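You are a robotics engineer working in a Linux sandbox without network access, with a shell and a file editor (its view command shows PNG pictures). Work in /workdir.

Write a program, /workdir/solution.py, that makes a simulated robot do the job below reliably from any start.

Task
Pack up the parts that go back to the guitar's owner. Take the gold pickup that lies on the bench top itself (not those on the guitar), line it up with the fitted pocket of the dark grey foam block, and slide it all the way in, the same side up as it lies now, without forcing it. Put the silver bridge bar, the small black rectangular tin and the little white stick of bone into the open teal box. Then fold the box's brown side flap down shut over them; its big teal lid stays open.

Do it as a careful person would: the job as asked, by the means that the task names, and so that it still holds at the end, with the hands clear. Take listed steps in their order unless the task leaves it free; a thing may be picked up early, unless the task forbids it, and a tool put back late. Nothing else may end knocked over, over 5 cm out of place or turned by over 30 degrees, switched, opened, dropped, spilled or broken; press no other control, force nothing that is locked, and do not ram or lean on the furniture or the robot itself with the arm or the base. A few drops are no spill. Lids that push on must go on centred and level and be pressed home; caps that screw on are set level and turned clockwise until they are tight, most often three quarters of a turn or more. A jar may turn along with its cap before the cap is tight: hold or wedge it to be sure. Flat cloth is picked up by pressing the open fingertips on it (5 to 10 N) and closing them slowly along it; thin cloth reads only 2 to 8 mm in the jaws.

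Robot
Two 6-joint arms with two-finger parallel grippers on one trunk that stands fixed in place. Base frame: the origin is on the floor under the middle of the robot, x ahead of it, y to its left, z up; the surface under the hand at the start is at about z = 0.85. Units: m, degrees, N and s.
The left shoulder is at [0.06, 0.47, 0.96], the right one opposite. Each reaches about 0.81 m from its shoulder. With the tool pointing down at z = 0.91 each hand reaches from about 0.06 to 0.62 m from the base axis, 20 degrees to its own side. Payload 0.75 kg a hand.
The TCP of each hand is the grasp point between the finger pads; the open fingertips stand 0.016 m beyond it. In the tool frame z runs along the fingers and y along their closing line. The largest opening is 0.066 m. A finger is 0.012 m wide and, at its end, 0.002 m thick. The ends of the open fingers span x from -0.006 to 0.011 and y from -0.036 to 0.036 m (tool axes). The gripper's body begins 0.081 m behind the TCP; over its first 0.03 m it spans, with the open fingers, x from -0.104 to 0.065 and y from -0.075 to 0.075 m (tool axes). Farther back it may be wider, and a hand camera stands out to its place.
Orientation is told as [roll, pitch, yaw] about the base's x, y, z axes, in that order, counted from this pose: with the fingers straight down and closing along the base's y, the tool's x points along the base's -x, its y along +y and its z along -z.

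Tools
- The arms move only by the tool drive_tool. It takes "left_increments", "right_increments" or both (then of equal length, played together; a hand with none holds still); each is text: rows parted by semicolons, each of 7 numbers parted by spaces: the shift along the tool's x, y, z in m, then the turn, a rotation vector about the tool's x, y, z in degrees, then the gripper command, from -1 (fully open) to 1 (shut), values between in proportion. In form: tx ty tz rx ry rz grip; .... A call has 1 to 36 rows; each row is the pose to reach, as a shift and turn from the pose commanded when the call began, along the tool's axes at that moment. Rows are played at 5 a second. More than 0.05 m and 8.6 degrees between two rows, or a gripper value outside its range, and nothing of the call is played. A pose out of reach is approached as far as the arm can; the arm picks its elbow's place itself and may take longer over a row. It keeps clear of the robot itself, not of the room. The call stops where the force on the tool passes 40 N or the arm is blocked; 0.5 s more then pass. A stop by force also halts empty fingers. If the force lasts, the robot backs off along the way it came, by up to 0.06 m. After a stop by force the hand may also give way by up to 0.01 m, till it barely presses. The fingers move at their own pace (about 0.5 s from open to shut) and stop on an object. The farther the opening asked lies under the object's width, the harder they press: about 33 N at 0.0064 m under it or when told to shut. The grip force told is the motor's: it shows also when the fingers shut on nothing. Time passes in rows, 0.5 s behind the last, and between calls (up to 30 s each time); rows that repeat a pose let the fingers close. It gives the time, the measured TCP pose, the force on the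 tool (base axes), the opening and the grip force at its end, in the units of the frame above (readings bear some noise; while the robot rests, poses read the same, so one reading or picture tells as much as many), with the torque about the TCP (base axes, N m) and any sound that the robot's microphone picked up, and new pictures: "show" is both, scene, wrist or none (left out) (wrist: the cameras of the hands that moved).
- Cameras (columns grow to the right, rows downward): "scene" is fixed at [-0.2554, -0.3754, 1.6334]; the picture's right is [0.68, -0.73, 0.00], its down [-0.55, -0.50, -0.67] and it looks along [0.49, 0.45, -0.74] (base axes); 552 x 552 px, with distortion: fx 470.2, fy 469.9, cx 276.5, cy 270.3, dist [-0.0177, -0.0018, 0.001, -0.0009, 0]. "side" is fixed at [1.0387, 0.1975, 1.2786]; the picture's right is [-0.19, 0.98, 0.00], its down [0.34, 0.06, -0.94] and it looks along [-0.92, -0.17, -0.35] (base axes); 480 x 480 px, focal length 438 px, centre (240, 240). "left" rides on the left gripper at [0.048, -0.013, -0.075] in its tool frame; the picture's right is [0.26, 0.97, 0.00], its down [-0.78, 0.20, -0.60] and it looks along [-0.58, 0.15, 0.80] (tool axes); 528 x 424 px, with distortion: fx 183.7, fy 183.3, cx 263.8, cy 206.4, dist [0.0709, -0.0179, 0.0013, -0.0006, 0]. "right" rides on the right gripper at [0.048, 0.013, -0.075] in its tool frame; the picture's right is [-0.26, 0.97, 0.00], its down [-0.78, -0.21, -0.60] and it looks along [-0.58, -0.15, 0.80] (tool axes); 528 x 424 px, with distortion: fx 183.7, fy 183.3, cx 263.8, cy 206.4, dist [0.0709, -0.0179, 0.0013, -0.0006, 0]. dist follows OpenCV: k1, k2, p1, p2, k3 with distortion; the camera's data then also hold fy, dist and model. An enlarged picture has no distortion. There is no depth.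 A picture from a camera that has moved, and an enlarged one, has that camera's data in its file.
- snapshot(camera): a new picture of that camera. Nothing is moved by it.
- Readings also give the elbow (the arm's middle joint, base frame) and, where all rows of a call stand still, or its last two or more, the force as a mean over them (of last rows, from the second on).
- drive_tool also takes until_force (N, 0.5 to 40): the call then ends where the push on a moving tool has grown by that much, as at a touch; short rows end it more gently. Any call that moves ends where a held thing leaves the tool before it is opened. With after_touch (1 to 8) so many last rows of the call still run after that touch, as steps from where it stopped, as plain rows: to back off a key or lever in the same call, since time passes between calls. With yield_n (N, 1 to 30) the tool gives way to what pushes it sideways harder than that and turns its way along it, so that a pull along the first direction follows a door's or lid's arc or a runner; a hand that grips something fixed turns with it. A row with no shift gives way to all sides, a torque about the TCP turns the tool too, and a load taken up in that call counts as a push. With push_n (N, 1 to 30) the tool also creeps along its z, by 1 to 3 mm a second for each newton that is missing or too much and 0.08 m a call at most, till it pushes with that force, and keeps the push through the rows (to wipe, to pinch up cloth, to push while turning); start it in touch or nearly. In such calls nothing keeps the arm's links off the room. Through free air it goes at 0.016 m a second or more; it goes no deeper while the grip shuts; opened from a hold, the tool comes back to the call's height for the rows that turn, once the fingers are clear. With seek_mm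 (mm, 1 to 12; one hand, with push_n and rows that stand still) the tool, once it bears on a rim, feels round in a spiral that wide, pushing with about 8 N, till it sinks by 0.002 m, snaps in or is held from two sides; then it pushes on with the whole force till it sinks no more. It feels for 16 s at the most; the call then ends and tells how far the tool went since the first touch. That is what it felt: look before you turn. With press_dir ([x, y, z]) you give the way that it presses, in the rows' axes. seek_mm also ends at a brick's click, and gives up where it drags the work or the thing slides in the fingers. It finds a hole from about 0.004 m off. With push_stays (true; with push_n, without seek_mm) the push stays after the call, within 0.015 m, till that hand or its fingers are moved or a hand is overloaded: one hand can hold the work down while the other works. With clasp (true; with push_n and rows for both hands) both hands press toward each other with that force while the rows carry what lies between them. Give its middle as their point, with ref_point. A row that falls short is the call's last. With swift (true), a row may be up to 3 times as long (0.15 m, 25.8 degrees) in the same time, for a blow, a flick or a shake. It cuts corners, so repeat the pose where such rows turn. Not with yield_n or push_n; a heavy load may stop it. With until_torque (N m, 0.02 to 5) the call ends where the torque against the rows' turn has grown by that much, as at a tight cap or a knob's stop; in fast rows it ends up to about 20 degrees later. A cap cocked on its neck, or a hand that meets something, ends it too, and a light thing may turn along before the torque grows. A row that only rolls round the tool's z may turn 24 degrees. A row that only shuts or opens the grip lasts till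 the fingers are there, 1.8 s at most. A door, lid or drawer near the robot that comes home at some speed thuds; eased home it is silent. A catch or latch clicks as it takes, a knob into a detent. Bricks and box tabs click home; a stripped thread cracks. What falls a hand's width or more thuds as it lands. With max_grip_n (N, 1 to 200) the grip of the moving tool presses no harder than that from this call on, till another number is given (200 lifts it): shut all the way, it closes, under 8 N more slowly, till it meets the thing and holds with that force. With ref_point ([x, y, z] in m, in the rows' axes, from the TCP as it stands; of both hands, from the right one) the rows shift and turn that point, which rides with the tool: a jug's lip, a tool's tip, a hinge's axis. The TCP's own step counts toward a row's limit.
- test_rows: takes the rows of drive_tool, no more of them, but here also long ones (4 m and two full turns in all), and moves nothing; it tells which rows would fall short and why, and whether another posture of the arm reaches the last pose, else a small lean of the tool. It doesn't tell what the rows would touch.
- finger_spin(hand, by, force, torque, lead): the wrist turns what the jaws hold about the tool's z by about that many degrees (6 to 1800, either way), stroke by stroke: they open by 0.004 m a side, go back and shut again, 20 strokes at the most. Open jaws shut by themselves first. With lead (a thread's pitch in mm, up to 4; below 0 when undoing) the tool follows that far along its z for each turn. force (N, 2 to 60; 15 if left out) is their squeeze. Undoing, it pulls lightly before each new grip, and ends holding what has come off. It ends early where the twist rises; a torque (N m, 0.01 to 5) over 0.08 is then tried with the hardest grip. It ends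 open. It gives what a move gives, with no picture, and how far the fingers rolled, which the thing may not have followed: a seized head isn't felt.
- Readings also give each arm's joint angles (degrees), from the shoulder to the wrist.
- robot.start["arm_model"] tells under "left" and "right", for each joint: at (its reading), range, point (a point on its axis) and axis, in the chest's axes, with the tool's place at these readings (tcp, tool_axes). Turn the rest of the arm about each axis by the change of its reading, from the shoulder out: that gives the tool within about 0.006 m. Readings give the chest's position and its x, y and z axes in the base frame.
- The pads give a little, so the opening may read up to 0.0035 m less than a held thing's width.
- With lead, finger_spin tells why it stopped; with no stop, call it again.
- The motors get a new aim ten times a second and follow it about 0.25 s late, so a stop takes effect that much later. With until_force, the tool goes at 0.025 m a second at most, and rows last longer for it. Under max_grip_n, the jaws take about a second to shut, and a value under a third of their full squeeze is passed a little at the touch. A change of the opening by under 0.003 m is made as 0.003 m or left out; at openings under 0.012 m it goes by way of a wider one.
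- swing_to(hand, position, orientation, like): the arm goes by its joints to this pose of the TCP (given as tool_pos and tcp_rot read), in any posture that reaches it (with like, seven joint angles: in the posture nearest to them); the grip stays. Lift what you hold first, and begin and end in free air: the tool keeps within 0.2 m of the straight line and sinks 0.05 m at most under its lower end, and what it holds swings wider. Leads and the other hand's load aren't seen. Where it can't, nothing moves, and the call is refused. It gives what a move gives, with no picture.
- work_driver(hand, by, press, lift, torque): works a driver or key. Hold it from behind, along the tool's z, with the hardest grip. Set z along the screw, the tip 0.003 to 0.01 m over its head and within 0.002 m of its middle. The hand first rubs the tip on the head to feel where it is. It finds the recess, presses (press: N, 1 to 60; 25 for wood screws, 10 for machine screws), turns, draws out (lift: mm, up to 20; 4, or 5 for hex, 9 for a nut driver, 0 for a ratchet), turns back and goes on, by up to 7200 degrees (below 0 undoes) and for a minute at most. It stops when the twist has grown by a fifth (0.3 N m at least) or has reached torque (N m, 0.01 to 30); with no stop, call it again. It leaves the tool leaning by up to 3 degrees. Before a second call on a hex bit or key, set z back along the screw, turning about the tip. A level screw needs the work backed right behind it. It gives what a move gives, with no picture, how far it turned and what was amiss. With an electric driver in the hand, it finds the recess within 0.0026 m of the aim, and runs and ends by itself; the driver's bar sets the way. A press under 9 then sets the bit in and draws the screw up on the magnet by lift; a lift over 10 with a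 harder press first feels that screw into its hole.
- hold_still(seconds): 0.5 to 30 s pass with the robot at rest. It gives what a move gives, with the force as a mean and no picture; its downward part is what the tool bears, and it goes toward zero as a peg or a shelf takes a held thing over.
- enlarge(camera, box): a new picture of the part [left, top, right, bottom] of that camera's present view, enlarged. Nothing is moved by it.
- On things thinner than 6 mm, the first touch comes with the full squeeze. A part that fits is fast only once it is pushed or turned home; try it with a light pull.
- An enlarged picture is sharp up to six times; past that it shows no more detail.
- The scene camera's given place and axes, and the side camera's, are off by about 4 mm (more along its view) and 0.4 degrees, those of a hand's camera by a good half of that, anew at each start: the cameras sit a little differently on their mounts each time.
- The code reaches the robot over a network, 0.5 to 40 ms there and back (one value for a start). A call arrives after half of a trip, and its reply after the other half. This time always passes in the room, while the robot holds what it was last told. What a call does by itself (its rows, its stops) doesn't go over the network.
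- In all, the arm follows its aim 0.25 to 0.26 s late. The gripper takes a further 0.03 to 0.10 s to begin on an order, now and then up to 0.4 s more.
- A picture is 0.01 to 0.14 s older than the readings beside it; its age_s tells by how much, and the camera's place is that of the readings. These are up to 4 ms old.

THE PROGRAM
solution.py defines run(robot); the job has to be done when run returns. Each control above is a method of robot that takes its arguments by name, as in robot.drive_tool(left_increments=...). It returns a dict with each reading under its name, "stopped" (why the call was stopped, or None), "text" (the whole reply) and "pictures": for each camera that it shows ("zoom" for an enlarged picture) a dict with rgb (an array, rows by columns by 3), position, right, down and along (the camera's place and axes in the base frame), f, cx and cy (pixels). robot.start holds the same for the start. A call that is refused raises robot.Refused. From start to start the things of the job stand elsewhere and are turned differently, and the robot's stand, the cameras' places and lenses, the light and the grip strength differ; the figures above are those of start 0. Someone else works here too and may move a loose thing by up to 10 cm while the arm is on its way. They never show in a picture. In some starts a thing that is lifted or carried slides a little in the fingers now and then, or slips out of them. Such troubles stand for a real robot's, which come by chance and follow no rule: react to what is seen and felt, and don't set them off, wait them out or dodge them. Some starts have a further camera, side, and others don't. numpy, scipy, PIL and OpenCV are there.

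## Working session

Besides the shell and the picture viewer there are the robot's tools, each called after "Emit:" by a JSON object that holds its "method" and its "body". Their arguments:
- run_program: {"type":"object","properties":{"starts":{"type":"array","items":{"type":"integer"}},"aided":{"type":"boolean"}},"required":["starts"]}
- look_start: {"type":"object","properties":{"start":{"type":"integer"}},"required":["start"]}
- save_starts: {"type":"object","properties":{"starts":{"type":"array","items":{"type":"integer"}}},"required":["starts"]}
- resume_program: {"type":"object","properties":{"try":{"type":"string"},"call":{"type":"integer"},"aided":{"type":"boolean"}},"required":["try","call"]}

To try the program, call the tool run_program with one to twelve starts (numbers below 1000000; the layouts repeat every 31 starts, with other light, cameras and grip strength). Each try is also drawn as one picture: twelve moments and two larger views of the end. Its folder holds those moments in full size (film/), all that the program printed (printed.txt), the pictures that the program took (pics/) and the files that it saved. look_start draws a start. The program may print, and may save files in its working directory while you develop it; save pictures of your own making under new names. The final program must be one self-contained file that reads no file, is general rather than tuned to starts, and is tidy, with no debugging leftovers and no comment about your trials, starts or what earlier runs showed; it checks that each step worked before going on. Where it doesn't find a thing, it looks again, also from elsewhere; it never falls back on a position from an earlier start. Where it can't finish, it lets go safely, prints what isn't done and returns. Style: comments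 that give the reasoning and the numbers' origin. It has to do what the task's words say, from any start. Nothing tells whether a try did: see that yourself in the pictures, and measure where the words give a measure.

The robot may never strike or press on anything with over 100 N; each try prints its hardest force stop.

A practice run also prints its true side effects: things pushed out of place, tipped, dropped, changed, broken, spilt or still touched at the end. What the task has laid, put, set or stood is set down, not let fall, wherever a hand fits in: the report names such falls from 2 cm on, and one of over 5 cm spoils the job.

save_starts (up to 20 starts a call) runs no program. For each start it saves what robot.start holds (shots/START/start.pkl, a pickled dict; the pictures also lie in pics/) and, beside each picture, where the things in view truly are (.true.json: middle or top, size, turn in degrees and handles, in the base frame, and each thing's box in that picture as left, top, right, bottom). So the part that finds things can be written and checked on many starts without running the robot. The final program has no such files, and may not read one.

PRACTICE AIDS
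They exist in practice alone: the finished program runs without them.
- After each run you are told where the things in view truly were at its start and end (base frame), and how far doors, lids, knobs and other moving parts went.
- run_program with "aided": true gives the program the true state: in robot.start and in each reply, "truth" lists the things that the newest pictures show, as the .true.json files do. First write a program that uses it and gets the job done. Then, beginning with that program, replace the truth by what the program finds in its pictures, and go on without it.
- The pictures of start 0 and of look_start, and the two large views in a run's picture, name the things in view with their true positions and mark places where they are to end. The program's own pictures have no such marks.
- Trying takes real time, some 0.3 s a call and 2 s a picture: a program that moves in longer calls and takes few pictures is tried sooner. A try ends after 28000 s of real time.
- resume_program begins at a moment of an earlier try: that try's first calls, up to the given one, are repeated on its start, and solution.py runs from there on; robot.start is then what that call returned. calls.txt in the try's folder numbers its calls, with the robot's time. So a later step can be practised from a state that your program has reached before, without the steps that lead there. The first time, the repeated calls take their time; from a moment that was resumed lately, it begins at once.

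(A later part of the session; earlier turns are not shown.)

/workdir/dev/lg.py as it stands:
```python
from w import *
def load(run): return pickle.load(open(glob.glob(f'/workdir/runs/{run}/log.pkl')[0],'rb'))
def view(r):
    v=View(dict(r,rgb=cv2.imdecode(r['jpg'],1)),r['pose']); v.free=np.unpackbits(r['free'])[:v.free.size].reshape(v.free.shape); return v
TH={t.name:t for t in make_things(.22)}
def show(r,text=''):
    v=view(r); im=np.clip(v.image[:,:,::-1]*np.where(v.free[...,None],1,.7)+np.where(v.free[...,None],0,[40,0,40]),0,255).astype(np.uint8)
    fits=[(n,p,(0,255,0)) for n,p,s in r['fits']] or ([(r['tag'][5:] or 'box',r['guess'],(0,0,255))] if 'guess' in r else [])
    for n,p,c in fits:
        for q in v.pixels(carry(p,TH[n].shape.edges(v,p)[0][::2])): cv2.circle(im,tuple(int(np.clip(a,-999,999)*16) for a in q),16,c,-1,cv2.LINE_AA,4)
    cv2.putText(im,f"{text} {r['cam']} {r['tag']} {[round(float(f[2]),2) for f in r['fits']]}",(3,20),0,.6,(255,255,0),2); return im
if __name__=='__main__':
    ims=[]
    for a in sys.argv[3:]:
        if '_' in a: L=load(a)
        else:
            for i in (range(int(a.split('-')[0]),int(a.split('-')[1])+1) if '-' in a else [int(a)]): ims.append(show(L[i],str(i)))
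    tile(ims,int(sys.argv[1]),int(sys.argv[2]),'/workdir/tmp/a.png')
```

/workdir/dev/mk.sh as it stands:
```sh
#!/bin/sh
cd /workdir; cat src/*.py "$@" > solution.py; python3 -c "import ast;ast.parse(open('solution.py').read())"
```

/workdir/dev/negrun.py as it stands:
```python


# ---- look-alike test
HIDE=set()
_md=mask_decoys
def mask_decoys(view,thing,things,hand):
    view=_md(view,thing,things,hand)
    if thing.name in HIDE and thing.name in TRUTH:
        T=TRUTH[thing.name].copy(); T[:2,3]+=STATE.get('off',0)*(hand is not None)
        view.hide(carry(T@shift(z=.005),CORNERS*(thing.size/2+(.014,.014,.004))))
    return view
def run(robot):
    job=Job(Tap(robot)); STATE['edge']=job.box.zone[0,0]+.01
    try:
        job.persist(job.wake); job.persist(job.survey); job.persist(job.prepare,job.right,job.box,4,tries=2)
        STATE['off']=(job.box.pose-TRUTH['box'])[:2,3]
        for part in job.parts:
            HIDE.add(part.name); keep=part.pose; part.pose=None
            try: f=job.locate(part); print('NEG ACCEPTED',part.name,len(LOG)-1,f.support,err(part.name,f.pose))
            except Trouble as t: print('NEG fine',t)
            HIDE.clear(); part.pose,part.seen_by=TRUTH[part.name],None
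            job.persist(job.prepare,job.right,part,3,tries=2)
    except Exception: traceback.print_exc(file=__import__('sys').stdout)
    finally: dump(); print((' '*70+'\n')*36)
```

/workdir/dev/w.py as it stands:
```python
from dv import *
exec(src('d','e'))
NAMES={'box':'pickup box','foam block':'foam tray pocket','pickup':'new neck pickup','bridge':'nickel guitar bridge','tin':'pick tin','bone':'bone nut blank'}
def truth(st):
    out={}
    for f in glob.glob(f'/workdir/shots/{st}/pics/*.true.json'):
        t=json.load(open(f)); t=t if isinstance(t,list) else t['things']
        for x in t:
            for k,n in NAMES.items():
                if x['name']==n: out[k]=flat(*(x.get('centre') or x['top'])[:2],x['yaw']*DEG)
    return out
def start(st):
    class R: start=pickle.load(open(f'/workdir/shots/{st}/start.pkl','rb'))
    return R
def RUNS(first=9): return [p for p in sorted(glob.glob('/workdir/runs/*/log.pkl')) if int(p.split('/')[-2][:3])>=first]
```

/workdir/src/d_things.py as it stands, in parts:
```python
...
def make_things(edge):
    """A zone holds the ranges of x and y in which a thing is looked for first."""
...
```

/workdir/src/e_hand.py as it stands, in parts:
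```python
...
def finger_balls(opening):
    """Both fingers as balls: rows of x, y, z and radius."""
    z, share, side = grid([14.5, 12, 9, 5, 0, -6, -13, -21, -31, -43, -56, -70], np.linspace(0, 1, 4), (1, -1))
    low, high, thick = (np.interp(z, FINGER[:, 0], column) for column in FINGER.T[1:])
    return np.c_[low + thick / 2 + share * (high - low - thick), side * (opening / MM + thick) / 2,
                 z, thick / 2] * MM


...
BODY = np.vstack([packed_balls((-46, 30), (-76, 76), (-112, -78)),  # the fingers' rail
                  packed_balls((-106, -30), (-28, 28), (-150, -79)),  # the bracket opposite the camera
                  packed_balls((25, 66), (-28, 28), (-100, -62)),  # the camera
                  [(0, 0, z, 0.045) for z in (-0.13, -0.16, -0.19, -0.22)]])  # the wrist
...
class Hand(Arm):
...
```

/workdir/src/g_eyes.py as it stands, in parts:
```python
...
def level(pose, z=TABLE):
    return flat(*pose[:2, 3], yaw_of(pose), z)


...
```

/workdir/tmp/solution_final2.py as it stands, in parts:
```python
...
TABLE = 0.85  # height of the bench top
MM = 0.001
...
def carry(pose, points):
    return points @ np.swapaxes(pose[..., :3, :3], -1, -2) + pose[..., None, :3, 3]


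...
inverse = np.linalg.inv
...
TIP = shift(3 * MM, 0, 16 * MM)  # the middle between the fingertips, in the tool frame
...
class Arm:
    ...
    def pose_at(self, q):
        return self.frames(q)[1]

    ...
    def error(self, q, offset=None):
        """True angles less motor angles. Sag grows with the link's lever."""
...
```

```bash
cd /workdir/dev && cat > dr1.py <<'E'
from lg import *
exec(src("f","g"))
for run,st in (('052_start3110',10),('052_start3111',11),('052_start3112',12)):
    L=load(run); M=pickle.load(open(f'/workdir/runs/{run}/moves.pkl','rb'))
    h=Hand(start(st),'right',make_things(.26)); 
    for i,m in enumerate(M):
        if m['side']!='right' or m['t']<60: continue
        rs=[r for r in L if r['t']<m['t'] and r['tag'].startswith('spot') and r['fits']]
        if not rs: continue
        r=rs[-1]; h.offset=r['offset']; tin=level(r['fits'][0][1])
        P=h.pose_at(m['motors']+h.error(m['motors'])); A=h.pose_at(M[i+1]['motors']+h.error(M[i+1]['motors'])) if i+1<len(M) else P
        tip=(inverse(tin)@P@TIP)[:3,3]/MM; nx=(inverse(tin)@A@TIP)[:3,3]/MM
        if tip[2]<20 and nx[2]<20 and np.linalg.norm(nx-tip)>15:
            f=finger_balls(0); 
            print(run[-4:],r['tag'][5:].ljust(6),'lean %.0f'%np.degrees(np.arccos(-P[2,2])),'tip',tip,'->',nx,'up in tool',(P[2,:3]*100).round(),'body',round((carry(P,BODY[:,:3])[:,2]-BODY[:,3]-TABLE).min()/MM),'finger',round((carry(P,f[:,:3])[:,2]-f[:,3]-TABLE).min()/MM,1),m['F'],M[i+1]['F'])
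E
python3 dr1.py; grep -B7 "DRAG.*lean 4" ../runs/052_start3110/printed.txt | grep -E "touch|contact|DRAG" | cut -c1-100
```

```text
3110 bridge lean 37 tip [ 1.7 -2.1 14.8] -> [15.6 14.9 15.3] up in tool [ -1. -60. -80.] body 45 finger 12.9 [-2.5, -1.1, 21.4] [1.3, -13.6, 8.6]
3110 tin    lean 36 tip [ 1.5  0.7 13.6] -> [-23.3 -39.9  14.4] up in tool [ 51.  30. -81.] body 29 finger 8.5 [1.1, -2.8, 18.6] [16.3, 3.6, 1.4]
3110 bone   lean 36 tip [ 0.7 -1.3  9.1] -> [48.3  0.   9.8] up in tool [ -1.  59. -80.] body 40 finger 7.3 [5.6, -2.8, 14.6] [15.4, 0.1, 1.1]
3110 bridge lean 49 tip [ 1.7 -0.  14.9] -> [-20.8  12.8  12.9] up in tool [-19.  74. -65.] body 18 finger 11.5 [-12.7, -1.8, 14.5] [13.6, 5.0, -8.2]
3110 tin    lean 48 tip [ 0.8  0.7 11.4] -> [-18.4 -14.7  11.8] up in tool [ -1.  75. -67.] body 18 finger 9.2 [7.0, -1.9, 17.3] [13.9, -0.8, 0.0]
3110 bone   lean 50 tip [ 0.8 -1.7  8.8] -> [24.5 -1.8  9.3] up in tool [-17. -74. -65.] body 11 finger 5.5 [6.7, -1.4, 12.4] [15.1, -0.8, 0.3]
3111 bridge lean 36 tip [ 0.4 -1.6  4. ] -> [17.9 13.6  4.1] up in tool [ 59.   0. -81.] body 17 finger -1.1 [-10.9, -3.2, 15.4] [14.8, -2.4, -2.8]
3111 tin    lean 38 tip [ 0.1 -2.5 13.6] -> [-14.8 -48.8  14.5] up in tool [-15.  60. -79.] body 40 finger 10.9 [-12.1, -3.4, 9.2] [-14.4, -5.2, 6.3]
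3111 bone   lean 36 tip [-0.  -2.9 10.3] -> [-46.4   7.4  10.3] up in tool [ -1.  59. -81.] body 42 finger 8.6 [-15.9, 0.0, 7.0] [-18.4, 3.5, 3.1]
3111 bridge lean 48 tip [ 0.3 -1.4 17.7] -> [-3.7 50.1 15.8] up in tool [-38.  64. -66.] body 25 finger 13.2 [11.9, 0.2, 12.5] [16.5, 0.7, -5.4]
3111 tin    lean 50 tip [-14.1  -2.6  16. ] -> [-37.7  -5.4  10.9] up in tool [-49. -58. -65.] body 23 finger 10.8 [-9.0, -1.5, 8.4] [-15.2, -1.5, 3.0]
3111 bone   lean 49 tip [-1.5 -0.9  8.3] -> [-43.1 -26.    5.9] up in tool [-39. -64. -66.] body 15 finger 3.8 [3.4, 1.3, 13.4] [-15.2, -5.4, 5.0]
3112 bridge lean 36 tip [ 2.4 -1.3 16.9] -> [-18.5 -13.2  16.4] up in tool [ 29. -52. -80.] body 42 finger 13.1 [-3.8, 7.3, 24.3] [3.3, 13.5, -2.2]
3112 tin    lean 38 tip [ 1.4 -0.6  3.7] -> [-23.4 -34.6   3.5] up in tool [-11.  61. -79.] body 31 finger 1.2 [-11.7, -7.5, 14.2] [-10.5, 8.3, 6.6]
3112 bone   lean 37 tip [-0.6 -0.7 10.6] -> [-21.4 -14.8  10.4] up in tool [ -0. -60. -80.] body 42 finger 8.9 [0.9, -2.1, 9.6] [-14.3, -2.9, 6.0]
3112 bridge lean 49 tip [ 2.4 -1.9 16.4] -> [-41.8  24.2  13.3] up in tool [ -2. -75. -66.] body 22 finger 14.0 [-0.2, 3.7, 24.4] [6.0, 11.0, -10.7]
3112 tin    lean 50 tip [ 2.7 -1.3 16.2] -> [-17.1  46.3  10.4] up in tool [-51. -57. -64.] body 23 finger 11.0 [-3.1, -0.5, 23.0] [0.2, -12.4, 2.4]
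3112 bone   lean 49 tip [-2.  -1.4 11.6] -> [-1.8 25.2  7.6] up in tool [-38.  65. -66.] body 18 finger 7.1 [6.5, -6.0, 12.8] [12.8, -3.2, -7.7]
  touch miss [ 1.  -0.8 -1.1] F [0.4, -1.9, 7.4]
  touch miss [-0.3 -1.7 -2.6] F [-12.7, -1.8, 14.5]
  contact move miss [-0.4 -0.5 -0.6] F [13.6, 5.0, -8.2]
DRAG bridge lean 49 planned [-12.5 -21.7] true [1. 0.] 
  touch miss [ 0.2 -0.7 -1.6] F [-14.0, 2.4, 6.1]
  touch miss [-0.8 -0.9 -3.2] F [7.0, -1.9, 17.3]
  contact move miss [-1.6 -0.9 -3.5] F [13.9, -0.8, 0.0]
DRAG tin lean 48 planned [-12.5 -21.7] true [ 0. -1.] 
  touch miss [-1.9 -1.  -3.5] F [6.7, -1.4, 12.4]
  contact move miss [-2.7  0.2 -3.9] F [15.1, -0.8, 0.3]
DRAG bone lean 49 planned [-4.3 24.6] true [-4.  8.] 
```

```bash
cd /workdir && dev/mk.sh dev/hook.py
```

```text
(no output)
```

Emit:
{"method": "run_program", "body": {"starts": [3109,3128], "aided": true}}

```text
start 3109: the program ran to its end; ended at 344 s after 176 calls; force stops 0; side effects: none; picture: runs/053_start3109/film.png
truly, at the start (base frame, m): new neck pickup middle [0.332, 0.492, 0.865], turned 155.0 degrees; foam tray pocket top [0.351, 0.154, 0.854], turned -115.0 degrees; nickel guitar bridge middle [0.32, -0.202, 0.857], turned -166.0 degrees; pickup box top [0.282, -0.062, 0.853], turned -160.0 degrees; pick tin middle [0.434, -0.188, 0.854], turned -166.0 degrees; bone nut blank middle [0.411, -0.253, 0.854], turned -121.0 degrees; box flap middle [0.359, -0.033, 0.932], turned to 126.0 degrees (shut 0.0, open 170.0); box lid middle [0.316, -0.158, 0.974], turned to 118.2 degrees (shut 0.0, open 175.0); pickup box middle [0.282, -0.062, 0.878], turned -160.0 degrees; foam tray middle [0.355, 0.153, 0.862], turned -115.0 degrees; pick tin lid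 middle [0.434, -0.187, 0.86], turned to -0.0 degrees (shut 0.0, open 120.0); guitar pick middle [0.496, -0.2, 0.851], turned -80.0 degrees; guitar pick middle [0.496, -0.271, 0.851], turned 40.0 degrees; gold control knob middle [0.502, -0.015, 0.857], turned -90.0 degrees; gold control knob middle [0.498, 0.222, 0.857], turned -90.0 degrees; gold control knob middle [0.52, 0.26, 0.857], turned -90.0 degrees
truly, at the end (base frame, m): new neck pickup middle [0.348, 0.163, 0.869], turned 66.0 degrees; foam tray pocket top [0.348, 0.162, 0.854], turned -114.0 degrees; nickel guitar bridge middle [0.315, -0.049, 0.86], turned 147.0 degrees; pickup box top [0.283, -0.059, 0.853], turned -160.0 degrees; pick tin middle [0.291, -0.085, 0.857], turned 20.0 degrees; bone nut blank middle [0.253, -0.061, 0.857], turned 20.0 degrees; box flap middle [0.315, -0.047, 0.907], turned to -0.0 degrees (shut 0.0, open 170.0); felt oil dauber middle [0.51, 0.48, 0.877], turned -55.0 degrees; box lid middle [0.318, -0.156, 0.974], turned to 118.4 degrees (shut 0.0, open 175.0); soldering block middle [0.52, -0.435, 0.859], turned -90.0 degrees; felt polishing block middle [0.525, 0.565, 0.864], turned -114.0 degrees; brass wool tip cleaner middle [0.55, -0.62, 0.863], turned -90.0 degrees; oil pad tin middle [0.53, 0.66, 0.856], turned -90.0 degrees; guitar pick middle [0.496, -0.271, 0.851], turned 40.0 degrees; gold control knob middle [0.535, 0.33, 0.857], turned -90.0 degrees; foam tray middle [0.352, 0.161, 0.862], turned -114.0 degrees
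truly, parts that move: box flap turns from 0 (shut) to 170 (open) degrees: 126 at the start, -0 to 127.9 on the way, -0 at the end; box lid turns from 0 (shut) to 175 (open) degrees: 118.2 at the start, 118.2 to 118.4 on the way, 118.4 at the end; pick tin lid turns from 0 (shut) to 120 (open) degrees: -0 at the start, -0 to -0 on the way, -0 at the end; neck tone pot shaft turns from 0 (shut) to 300 (open) degrees: 95 at the start, 95 to 95 on the way, 95 at the end; bridge tone pot shaft turns from 0 (shut) to 300 (open) degrees: 205 at the start, 205 to 205 on the way, 205 at the end; vibrato arm turns from 0 (shut) to 130 (open) degrees: 0 at the start, 0 to 0 on the way, 0 at the end

start 3128: the program ran to its end; ended at 385 s after 214 calls; force stops 0; side effects: none; picture: runs/053_start3128/film.png
truly, at the start (base frame, m): new neck pickup middle [0.47, 0.426, 0.865], turned 94.0 degrees; foam tray pocket top [0.395, 0.166, 0.854], turned -137.0 degrees; nickel guitar bridge middle [0.283, -0.067, 0.857], turned -59.0 degrees; pickup box top [0.422, -0.051, 0.853], turned -95.0 degrees; pick tin middle [0.468, -0.164, 0.854], turned 49.0 degrees; bone nut blank middle [0.502, -0.263, 0.854], turned 97.0 degrees; box flap middle [0.429, 0.031, 0.932], turned to 126.0 degrees (shut 0.0, open 170.0); foam tray middle [0.398, 0.164, 0.862], turned -137.0 degrees; pickup box middle [0.422, -0.051, 0.878], turned -95.0 degrees; box lid middle [0.524, -0.061, 0.974], turned to 118.2 degrees (shut 0.0, open 175.0); pick tin lid middle [0.468, -0.164, 0.86], turned to -0.0 degrees (shut 0.0, open 120.0); gold control knob middle [0.548, 0.222, 0.857], turned -90.0 degrees; gold control knob middle [0.552, -0.015, 0.857], turned -90.0 degrees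; guitar pick middle [0.546, -0.2, 0.851], turned -80.0 degrees; gold control knob middle [0.57, 0.26, 0.857], turned -90.0 degrees; guitar pick middle [0.546, -0.271, 0.851], turned 40.0 degrees
truly, at the end (base frame, m): new neck pickup middle [0.403, 0.166, 0.869], turned 43.0 degrees; foam tray pocket top [0.402, 0.166, 0.854], turned -137.0 degrees; nickel guitar bridge middle [0.421, -0.027, 0.86], turned -4.0 degrees; pick tin middle [0.438, -0.079, 0.857], turned 82.0 degrees; bone nut blank middle [0.401, -0.066, 0.857], turned 84.0 degrees; box flap middle [0.424, -0.022, 0.907], turned to -0.0 degrees (shut 0.0, open 170.0); felt oil dauber middle [0.56, 0.48, 0.877], turned -55.0 degrees; soldering block middle [0.57, -0.435, 0.859], turned -90.0 degrees; felt polishing block middle [0.575, 0.565, 0.864], turned -114.0 degrees; foam tray middle [0.406, 0.165, 0.862], turned -137.0 degrees; brass wool tip cleaner middle [0.6, -0.62, 0.863], turned -90.0 degrees; guitar pick middle [0.546, -0.271, 0.851], turned 40.0 degrees
truly, parts that move: box flap turns from 0 (shut) to 170 (open) degrees: 126 at the start, -0 to 126.1 on the way, -0 at the end; box lid turns from 0 (shut) to 175 (open) degrees: 118.2 at the start, 118.2 to 118.6 on the way, 118.6 at the end; pick tin lid turns from 0 (shut) to 120 (open) degrees: -0 at the start, -0 to -0 on the way, -0 at the end; neck tone pot shaft turns from 0 (shut) to 300 (open) degrees: 95 at the start, 95 to 95 on the way, 95 at the end; vibrato arm turns from 0 (shut) to 130 (open) degrees: 0 at the start, 0 to 0 on the way, 0 at the end
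```

```bash
cd /workdir; grep -E "DRAG|Trouble|STOPPED|Error|truth (box lid|pick)|moved (box|tin)|UNDONE" runs/053_*/printed.txt | cut -c10-170
```

```text
start3109/printed.txt:   truth moved tin [-146.  103.] yaw 186 [0.925, 0.942] 18
start3109/printed.txt:   truth moved tin [ 1. -3.] yaw 0 [0.853, 0.861] 0
start3109/printed.txt:UNDONE [] {'pu': ([0.854, 0.884], 0), 'fz': 0.854, 'box flap': -0.0, 'box lid': 118.4, 'pick tin lid': -0.0} t 344.0
start3128/printed.txt:   truth moved box [-1. -4.] yaw 0 None None
start3128/printed.txt:   truth moved tin [-27.  92.] yaw 32 [0.922, 0.952] 25
start3128/printed.txt:   truth moved tin [-36.  -2.] yaw -212 [1.036, 1.068] 34
start3128/printed.txt:   truth moved tin [32. -2.] yaw 213 [0.853, 0.861] 0
start3128/printed.txt:UNDONE [] {'pu': ([0.854, 0.884], 0), 'fz': 0.854, 'box flap': -0.0, 'box lid': 118.6, 'pick tin lid': -0.0} t 385.4
```

```bash
cd /workdir && dev/mk.sh dev/hook.py dev/negrun.py
```

```text
(no output)
```

Emit:
{"method": "run_program", "body": {"starts": [3122,3103,3117,3127], "aided": true}}

```text
start 3122: the program ran to its end; ended at 225 s after 113 calls; force stops 0; side effects: none; picture: runs/054_start3122/film.png
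truly, at the start (base frame, m): new neck pickup middle [0.348, 0.414, 0.865], turned -114.0 degrees; foam tray pocket top [0.337, 0.206, 0.854], turned -30.0 degrees; nickel guitar bridge middle [0.277, -0.128, 0.857], turned -102.0 degrees; pickup box top [0.406, 0.039, 0.853], turned -93.0 degrees; pick tin middle [0.473, -0.268, 0.854], turned 13.0 degrees; bone nut blank middle [0.362, -0.261, 0.854], turned -154.0 degrees; box flap middle [0.41, 0.122, 0.932], turned to 126.0 degrees (shut 0.0, open 170.0); foam tray middle [0.338, 0.21, 0.862], turned -30.0 degrees; pickup box middle [0.406, 0.039, 0.878], turned -93.0 degrees; box lid middle [0.508, 0.034, 0.974], turned to 118.2 degrees (shut 0.0, open 175.0); gold control knob middle [0.548, 0.222, 0.857], turned -90.0 degrees; pick tin lid middle [0.473, -0.269, 0.86], turned to -0.0 degrees (shut 0.0, open 120.0); gold control knob middle [0.57, 0.26, 0.857], turned -90.0 degrees; gold control knob middle [0.552, -0.015, 0.857], turned -90.0 degrees; guitar pick middle [0.546, -0.2, 0.851], turned -80.0 degrees; gold control knob middle [0.585, 0.33, 0.857], turned -90.0 degrees
truly, at the end (base frame, m): new neck pickup middle [0.348, 0.414, 0.865], turned -114.0 degrees; foam tray pocket top [0.337, 0.206, 0.854], turned -30.0 degrees; nickel guitar bridge middle [0.277, -0.128, 0.857], turned -102.0 degrees; pickup box top [0.406, 0.039, 0.853], turned -93.0 degrees; pick tin middle [0.473, -0.268, 0.854], turned 13.0 degrees; bone nut blank middle [0.362, -0.261, 0.854], turned -154.0 degrees; box flap middle [0.41, 0.122, 0.932], turned to 126.0 degrees (shut 0.0, open 170.0); pick tin lid middle [0.473, -0.269, 0.86], turned to -0.0 degrees (shut 0.0, open 120.0); guitar pick middle [0.546,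 -0.271, 0.851], turned 40.0 degrees; guitar pick middle [0.546, -0.2, 0.851], turned -80.0 degrees; pickup box middle [0.406, 0.039, 0.878], turned -93.0 degrees; gold control knob middle [0.552, -0.015, 0.857], turned -90.0 degrees; box lid middle [0.508, 0.034, 0.974], turned to 118.2 degrees (shut 0.0, open 175.0); soldering block middle [0.57, -0.435, 0.859], turned -90.0 degrees; guitar pick middle [0.642, -0.33, 0.853], turned 110.0 degrees; alcohol pad dish middle [0.665, -0.24, 0.858], turned -90.0 degrees
truly, parts that move: box flap turns from 0 (shut) to 170 (open) degrees: 126 at the start, 126 to 126 on the way, 126 at the end; box lid turns from 0 (shut) to 175 (open) degrees: 118.2 at the start, 118.2 to 118.2 on the way, 118.2 at the end; pick tin lid turns from 0 (shut) to 120 (open) degrees: -0 at the start, -0 to -0 on the way, -0 at the end; vibrato arm turns from 0 (shut) to 130 (open) degrees: 0 at the start, 0 to 0 on the way, 0 at the end

start 3103: the program ran to its end; ended at 289 s after 140 calls; force stops 0; side effects: none; picture: runs/054_start3103/film.png
truly, at the start (base frame, m): new neck pickup middle [0.256, 0.257, 0.865], turned 105.0 degrees; foam tray pocket top [0.266, 0.091, 0.854], turned -20.0 degrees; nickel guitar bridge middle [0.302, -0.191, 0.857], turned 62.0 degrees; pickup box top [0.417, -0.07, 0.853], turned -90.0 degrees; pick tin middle [0.44, -0.278, 0.854], turned 76.0 degrees; bone nut blank middle [0.392, -0.338, 0.854], turned 97.0 degrees; box flap middle [0.416, 0.013, 0.932], turned to 126.0 degrees (shut 0.0, open 170.0); foam tray middle [0.266, 0.095, 0.862], turned -20.0 degrees; pickup box middle [0.417, -0.07, 0.878], turned -90.0 degrees; box lid middle [0.519, -0.07, 0.974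], turned to 118.2 degrees (shut 0.0, open 175.0); gold control knob middle [0.502, -0.065, 0.857], turned -90.0 degrees; gold control knob middle [0.498, 0.172, 0.857], turned -90.0 degrees; pick tin lid middle [0.441, -0.278, 0.86], turned to -0.0 degrees (shut 0.0, open 120.0); gold control knob middle [0.52, 0.21, 0.857], turned -90.0 degrees; guitar pick middle [0.496, -0.25, 0.851], turned -80.0 degrees; guitar pick middle [0.496, -0.321, 0.851], turned 40.0 degrees
truly, at the end (base frame, m): new neck pickup middle [0.256, 0.257, 0.865], turned 105.0 degrees; foam tray pocket top [0.266, 0.091, 0.854], turned -20.0 degrees; nickel guitar bridge middle [0.302, -0.191, 0.857], turned 62.0 degrees; pickup box top [0.417, -0.07, 0.853], turned -90.0 degrees; pick tin middle [0.44, -0.278, 0.854], turned 76.0 degrees; bone nut blank middle [0.392, -0.338, 0.854], turned 97.0 degrees; box flap middle [0.416, 0.013, 0.932], turned to 126.0 degrees (shut 0.0, open 170.0); pick tin lid middle [0.441, -0.278, 0.86], turned to -0.0 degrees (shut 0.0, open 120.0); guitar pick middle [0.496, -0.321, 0.851], turned 40.0 degrees; guitar pick middle [0.496, -0.25, 0.851], turned -80.0 degrees; guitar pick middle [0.592, -0.379, 0.853], turned 110.0 degrees; soldering block middle [0.52, -0.485, 0.859], turned -90.0 degrees; alcohol pad dish middle [0.615, -0.29, 0.858], turned -90.0 degrees; pickup box middle [0.417, -0.07, 0.878], turned -90.0 degrees; box lid middle [0.519, -0.07, 0.974], turned to 118.2 degrees (shut 0.0, open 175.0); gold control knob middle [0.502, -0.065, 0.857], turned -90.0 degrees
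truly, parts that move: box flap turns from 0 (shut) to 170 (open) degrees: 126 at the start, 126 to 126 on the way, 126 at the end; box lid turns from 0 (shut) to 175 (open) degrees: 118.2 at the start, 118.2 to 118.2 on the way, 118.2 at the end; pick tin lid turns from 0 (shut) to 120 (open) degrees: -0 at the start, -0 to -0 on the way, -0 at the end; vibrato arm turns from 0 (shut) to 130 (open) degrees: 0 at the start, 0 to 0 on the way, 0 at the end

start 3117: the program ran to its end; ended at 205 s after 105 calls; force stops 0; side effects: none; picture: runs/054_start3117/film.png
truly, at the start (base frame, m): new neck pickup middle [0.455, 0.395, 0.865], turned -90.0 degrees; foam tray pocket top [0.427, 0.187, 0.854], turned 50.0 degrees; nickel guitar bridge middle [0.412, -0.152, 0.857], turned -66.0 degrees; pick tin middle [0.481, -0.193, 0.854], turned -44.0 degrees; bone nut blank middle [0.415, -0.26, 0.854], turned -1.0 degrees; box flap middle [0.466, 0.063, 0.932], turned to 126.0 degrees (shut 0.0, open 170.0); foam tray middle [0.424, 0.188, 0.862], turned 50.0 degrees; pickup box middle [0.467, -0.02, 0.878], turned -90.0 degrees; gold control knob middle [0.548, 0.222, 0.857], turned -90.0 degrees; pick tin lid middle [0.481, -0.194, 0.86], turned to -0.0 degrees (shut 0.0, open 120.0); box lid middle [0.569, -0.02, 0.974], turned to 118.2 degrees (shut 0.0, open 175.0); gold control knob middle [0.57, 0.26, 0.857], turned -90.0 degrees; gold control knob middle [0.552, -0.015, 0.857], turned -90.0 degrees; gold control knob middle [0.585, 0.33, 0.857], turned -90.0 degrees; guitar pick middle [0.546, -0.2, 0.851], turned -80.0 degrees; guitar pick middle [0.546, -0.271, 0.851], turned 40.0 degrees
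truly, at the end (base frame, m): new neck pickup middle [0.455, 0.395, 0.865], turned -90.0 degrees; foam tray pocket top [0.427, 0.187, 0.854], turned 50.0 degrees; nickel guitar bridge middle [0.412, -0.152, 0.857], turned -66.0 degrees; pick tin middle [0.481, -0.193, 0.854], turned -44.0 degrees; bone nut blank middle [0.415, -0.26, 0.854], turned -1.0 degrees; box flap middle [0.466, 0.063, 0.932], turned to 126.0 degrees (shut 0.0, open 170.0); pick tin lid middle [0.481, -0.194, 0.86], turned to -0.0 degrees (shut 0.0, open 120.0); guitar pick middle [0.546, -0.271, 0.851], turned 40.0 degrees; guitar pick middle [0.546, -0.2, 0.851], turned -80.0 degrees; pickup box middle [0.467, -0.02, 0.878], turned -90.0 degrees; box lid middle [0.569, -0.02, 0.974], turned to 118.2 degrees (shut 0.0, open 175.0); guitar pick middle [0.642, -0.33, 0.853], turned 110.0 degrees; alcohol pad dish middle [0.665, -0.24, 0.858], turned -90.0 degrees; gold control knob middle [0.552, -0.015, 0.857], turned -90.0 degrees; soldering block middle [0.57, -0.435, 0.859], turned -90.0 degrees; guitar pick middle [0.699, -0.347, 0.853], turned -15.0 degrees
truly, parts that move: box flap turns from 0 (shut) to 170 (open) degrees: 126 at the start, 126 to 126 on the way, 126 at the end; pick tin lid turns from 0 (shut) to 120 (open) degrees: -0 at the start, -0 to -0 on the way, -0 at the end; box lid turns from 0 (shut) to 175 (open) degrees: 118.2 at the start, 118.2 to 118.2 on the way, 118.2 at the end; neck tone pot shaft turns from 0 (shut) to 300 (open) degrees: 95 at the start, 95 to 95 on the way, 95 at the end; vibrato arm turns from 0 (shut) to 130 (open) degrees: 0 at the start, 0 to 0 on the way, 0 at the end

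start 3127: the program ran to its end; ended at 371 s after 166 calls; force stops 4, the hardest at 40 N; side effects: none; picture: runs/054_start3127/film.png
truly, at the start (base frame, m): new neck pickup middle [0.25, 0.276, 0.865], turned -172.0 degrees; foam tray pocket top [0.346, 0.132, 0.854], turned -16.0 degrees; nickel guitar bridge middle [0.268, -0.243, 0.857], turned -26.0 degrees; pickup box top [0.311, -0.065, 0.853], turned -147.0 degrees; pick tin middle [0.436, -0.332, 0.854], turned 83.0 degrees; bone nut blank middle [0.392, -0.388, 0.854], turned 83.0 degrees; box flap middle [0.381, -0.02, 0.932], turned to 126.0 degrees (shut 0.0, open 170.0); box lid middle [0.367, -0.151, 0.974], turned to 118.2 degrees (shut 0.0, open 175.0); foam tray middle [0.346, 0.136, 0.862], turned -16.0 degrees; pickup box middle [0.311, -0.065, 0.878], turned -147.0 degrees; pick tin lid middle [0.437, -0.332, 0.86], turned to -0.0 degrees (shut 0.0, open 120.0); guitar pick middle [0.496, -0.25, 0.851], turned -80.0 degrees; guitar pick middle [0.496, -0.321, 0.851], turned 40.0 degrees; gold control knob middle [0.498, 0.172, 0.857], turned -90.0 degrees; gold control knob middle [0.502, -0.065, 0.857], turned -90.0 degrees; gold control knob middle [0.52, 0.21, 0.857], turned -90.0 degrees
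truly, at the end (base frame, m): new neck pickup middle [0.25, 0.276, 0.865], turned -172.0 degrees; foam tray pocket top [0.346, 0.132, 0.854], turned -16.0 degrees; nickel guitar bridge middle [0.268, -0.243, 0.857], turned -26.0 degrees; pickup box top [0.311, -0.065, 0.853], turned -147.0 degrees; pick tin middle [0.436, -0.332, 0.854], turned 83.0 degrees; bone nut blank middle [0.392, -0.388, 0.854], turned 83.0 degrees; box flap middle [0.381, -0.02, 0.932], turned to 126.0 degrees (shut 0.0, open 170.0); pick tin lid middle [0.437, -0.332, 0.86], turned to -0.0 degrees (shut 0.0, open 120.0); guitar pick middle [0.496, -0.321, 0.851], turned 40.0 degrees; guitar pick middle [0.496, -0.25, 0.851], turned -80.0 degrees; soldering block middle [0.52, -0.485, 0.859], turned -90.0 degrees; guitar pick middle [0.592, -0.379, 0.853], turned 110.0 degrees; box lid middle [0.367, -0.151, 0.974], turned to 118.2 degrees (shut 0.0, open 175.0); alcohol pad dish middle [0.615, -0.29, 0.858], turned -90.0 degrees; guitar pick middle [0.65, -0.397, 0.853], turned -15.0 degrees; pickup box middle [0.311, -0.065, 0.878], turned -147.0 degrees
truly, parts that move: box flap turns from 0 (shut) to 170 (open) degrees: 126 at the start, 126 to 126 on the way, 126 at the end; box lid turns from 0 (shut) to 175 (open) degrees: 118.2 at the start, 118.2 to 118.2 on the way, 118.2 at the end; pick tin lid turns from 0 (shut) to 120 (open) degrees: -0 at the start, -0 to -0 on the way, -0 at the end; neck tone pot shaft turns from 0 (shut) to 300 (open) degrees: 95 at the start, 95 to 95 on the way, 95 at the end; vibrato arm turns from 0 (shut) to 130 (open) degrees: 0 at the start, 0 to 0 on the way, 0 at the end; bridge tone pot shaft turns from 0 (shut) to 300 (open) degrees: 205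 at the start, 205 to 205 on the way, 205 at the end; vibrato rocker turns from -2 (shut) to 12 (open) degrees: -0 at the start, -0 to -0 on the way, -0 at the end; bridge volume pot shaft turns from 0 (shut) to 300 (open) degrees: 260 at the start, 260 to 260 on the way, 260 at the end
```

```bash
cd /workdir; grep -E "NEG|Trouble|STOPPED|Error" runs/054_*/printed.txt | cut -c10-170
```

```text
start3103/printed.txt:NEG fine the bridge is not to be seen
start3103/printed.txt:NEG fine the tin is not to be seen
start3103/printed.txt:NEG fine the bone is not to be seen
start3117/printed.txt:NEG fine the bridge is not to be seen
start3117/printed.txt:NEG fine the tin is not to be seen
start3117/printed.txt:NEG ACCEPTED bone 52 0.6363636363636364 err [120.6 226.3  -0.3] yaw 88.0
start3122/printed.txt:NEG fine the bridge is not to be seen
start3122/printed.txt:NEG fine the tin is not to be seen
start3122/printed.txt:NEG ACCEPTED bone 55 0.6212121212121212 err [218.3 -94.8   0.2] yaw 60.1
start3127/printed.txt:NEG fine the bridge is not to be seen
start3127/printed.txt:   STOPPED stopped in row 13 (right hand): the force on the tool passed its limit at 40 N (the readings are from after the stop); the comma
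start3127/printed.txt:NEG fine the tin is not to be seen
start3127/printed.txt:   STOPPED stopped in row 17 (right hand): the force on the tool passed its limit at 40 N (the readings are from after the stop); the comma
start3127/printed.txt:   STOPPED stopped in row 6 (right hand): the force on the tool passed its limit at 40 N (the readings are from after the stop); the comman
start3127/printed.txt:   STOPPED stopped in row 5 (right hand): the force on the tool passed its limit at 40 N (the readings are from after the stop); the comman
start3127/printed.txt:NEG fine the bone is not to be seen
```

```bash
cd /workdir; OMP_NUM_THREADS=1 python3 dev/lg.py 4 330 054_start3117 51 52 054_start3122 54 55; grep -B3 "NEG ACC" runs/054_*/printed.txt | cut -c10-140
```

```text
start3117/printed.txt-  calib [ 0.1  0.2 -0.3 -1.8  2.3  2.4  0.2 -0.4] worst 1.6
start3117/printed.txt-  [51] sweep scene bone err [127.6 237.7   0. ] yaw 66.2
start3117/printed.txt-  [52] t193 r spot bone 0.64 d[ -7.  -11.5  -0.3] err [120.6 226.3  -0.3] yaw 88.0
start3117/printed.txt:NEG ACCEPTED bone 52 0.6363636363636364 err [120.6 226.3  -0.3] yaw 88.0

start3122/printed.txt-  calib [-0.3 -0.5 -0.2  3.8  1.6  0.6  0.6  0.3] worst 1.8
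start3122/printed.txt-  [54] sweep scene bone err [ 224.3 -101.7    0. ] yaw 59.8
start3122/printed.txt-  [55] t211 r spot bone 0.62 d[-6.   6.9  0.2] err [218.3 -94.8   0.2] yaw 60.1
start3122/printed.txt:NEG ACCEPTED bone 55 0.6212121212121212 err [218.3 -94.8   0.2] yaw 60.1
```

View /workdir/tmp/a.png

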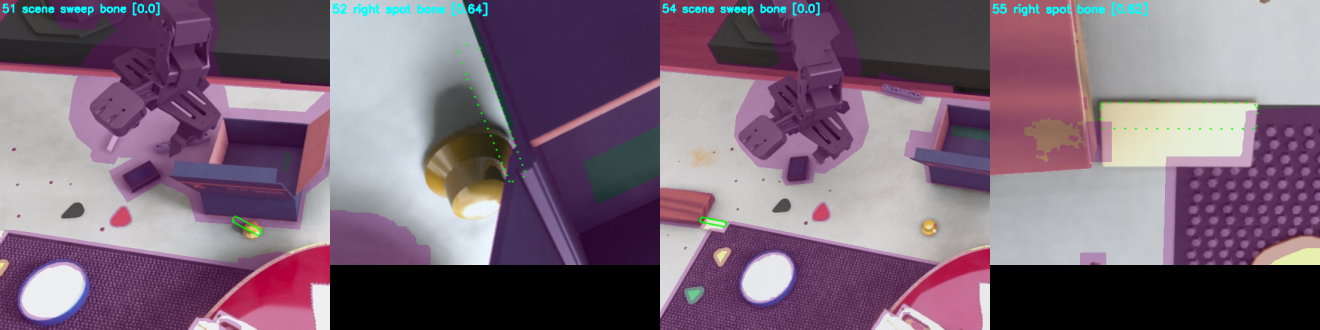

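```bash
cd /workdir && dev/mk.sh dev/hook.py; python3 -c "print([3131+l for l in (0,1,2,3,4,5,7,8,11,12,13,15)])"
```

```text
[3131, 3132, 3133, 3134, 3135, 3136, 3138, 3139, 3142, 3143, 3144, 3146]
```

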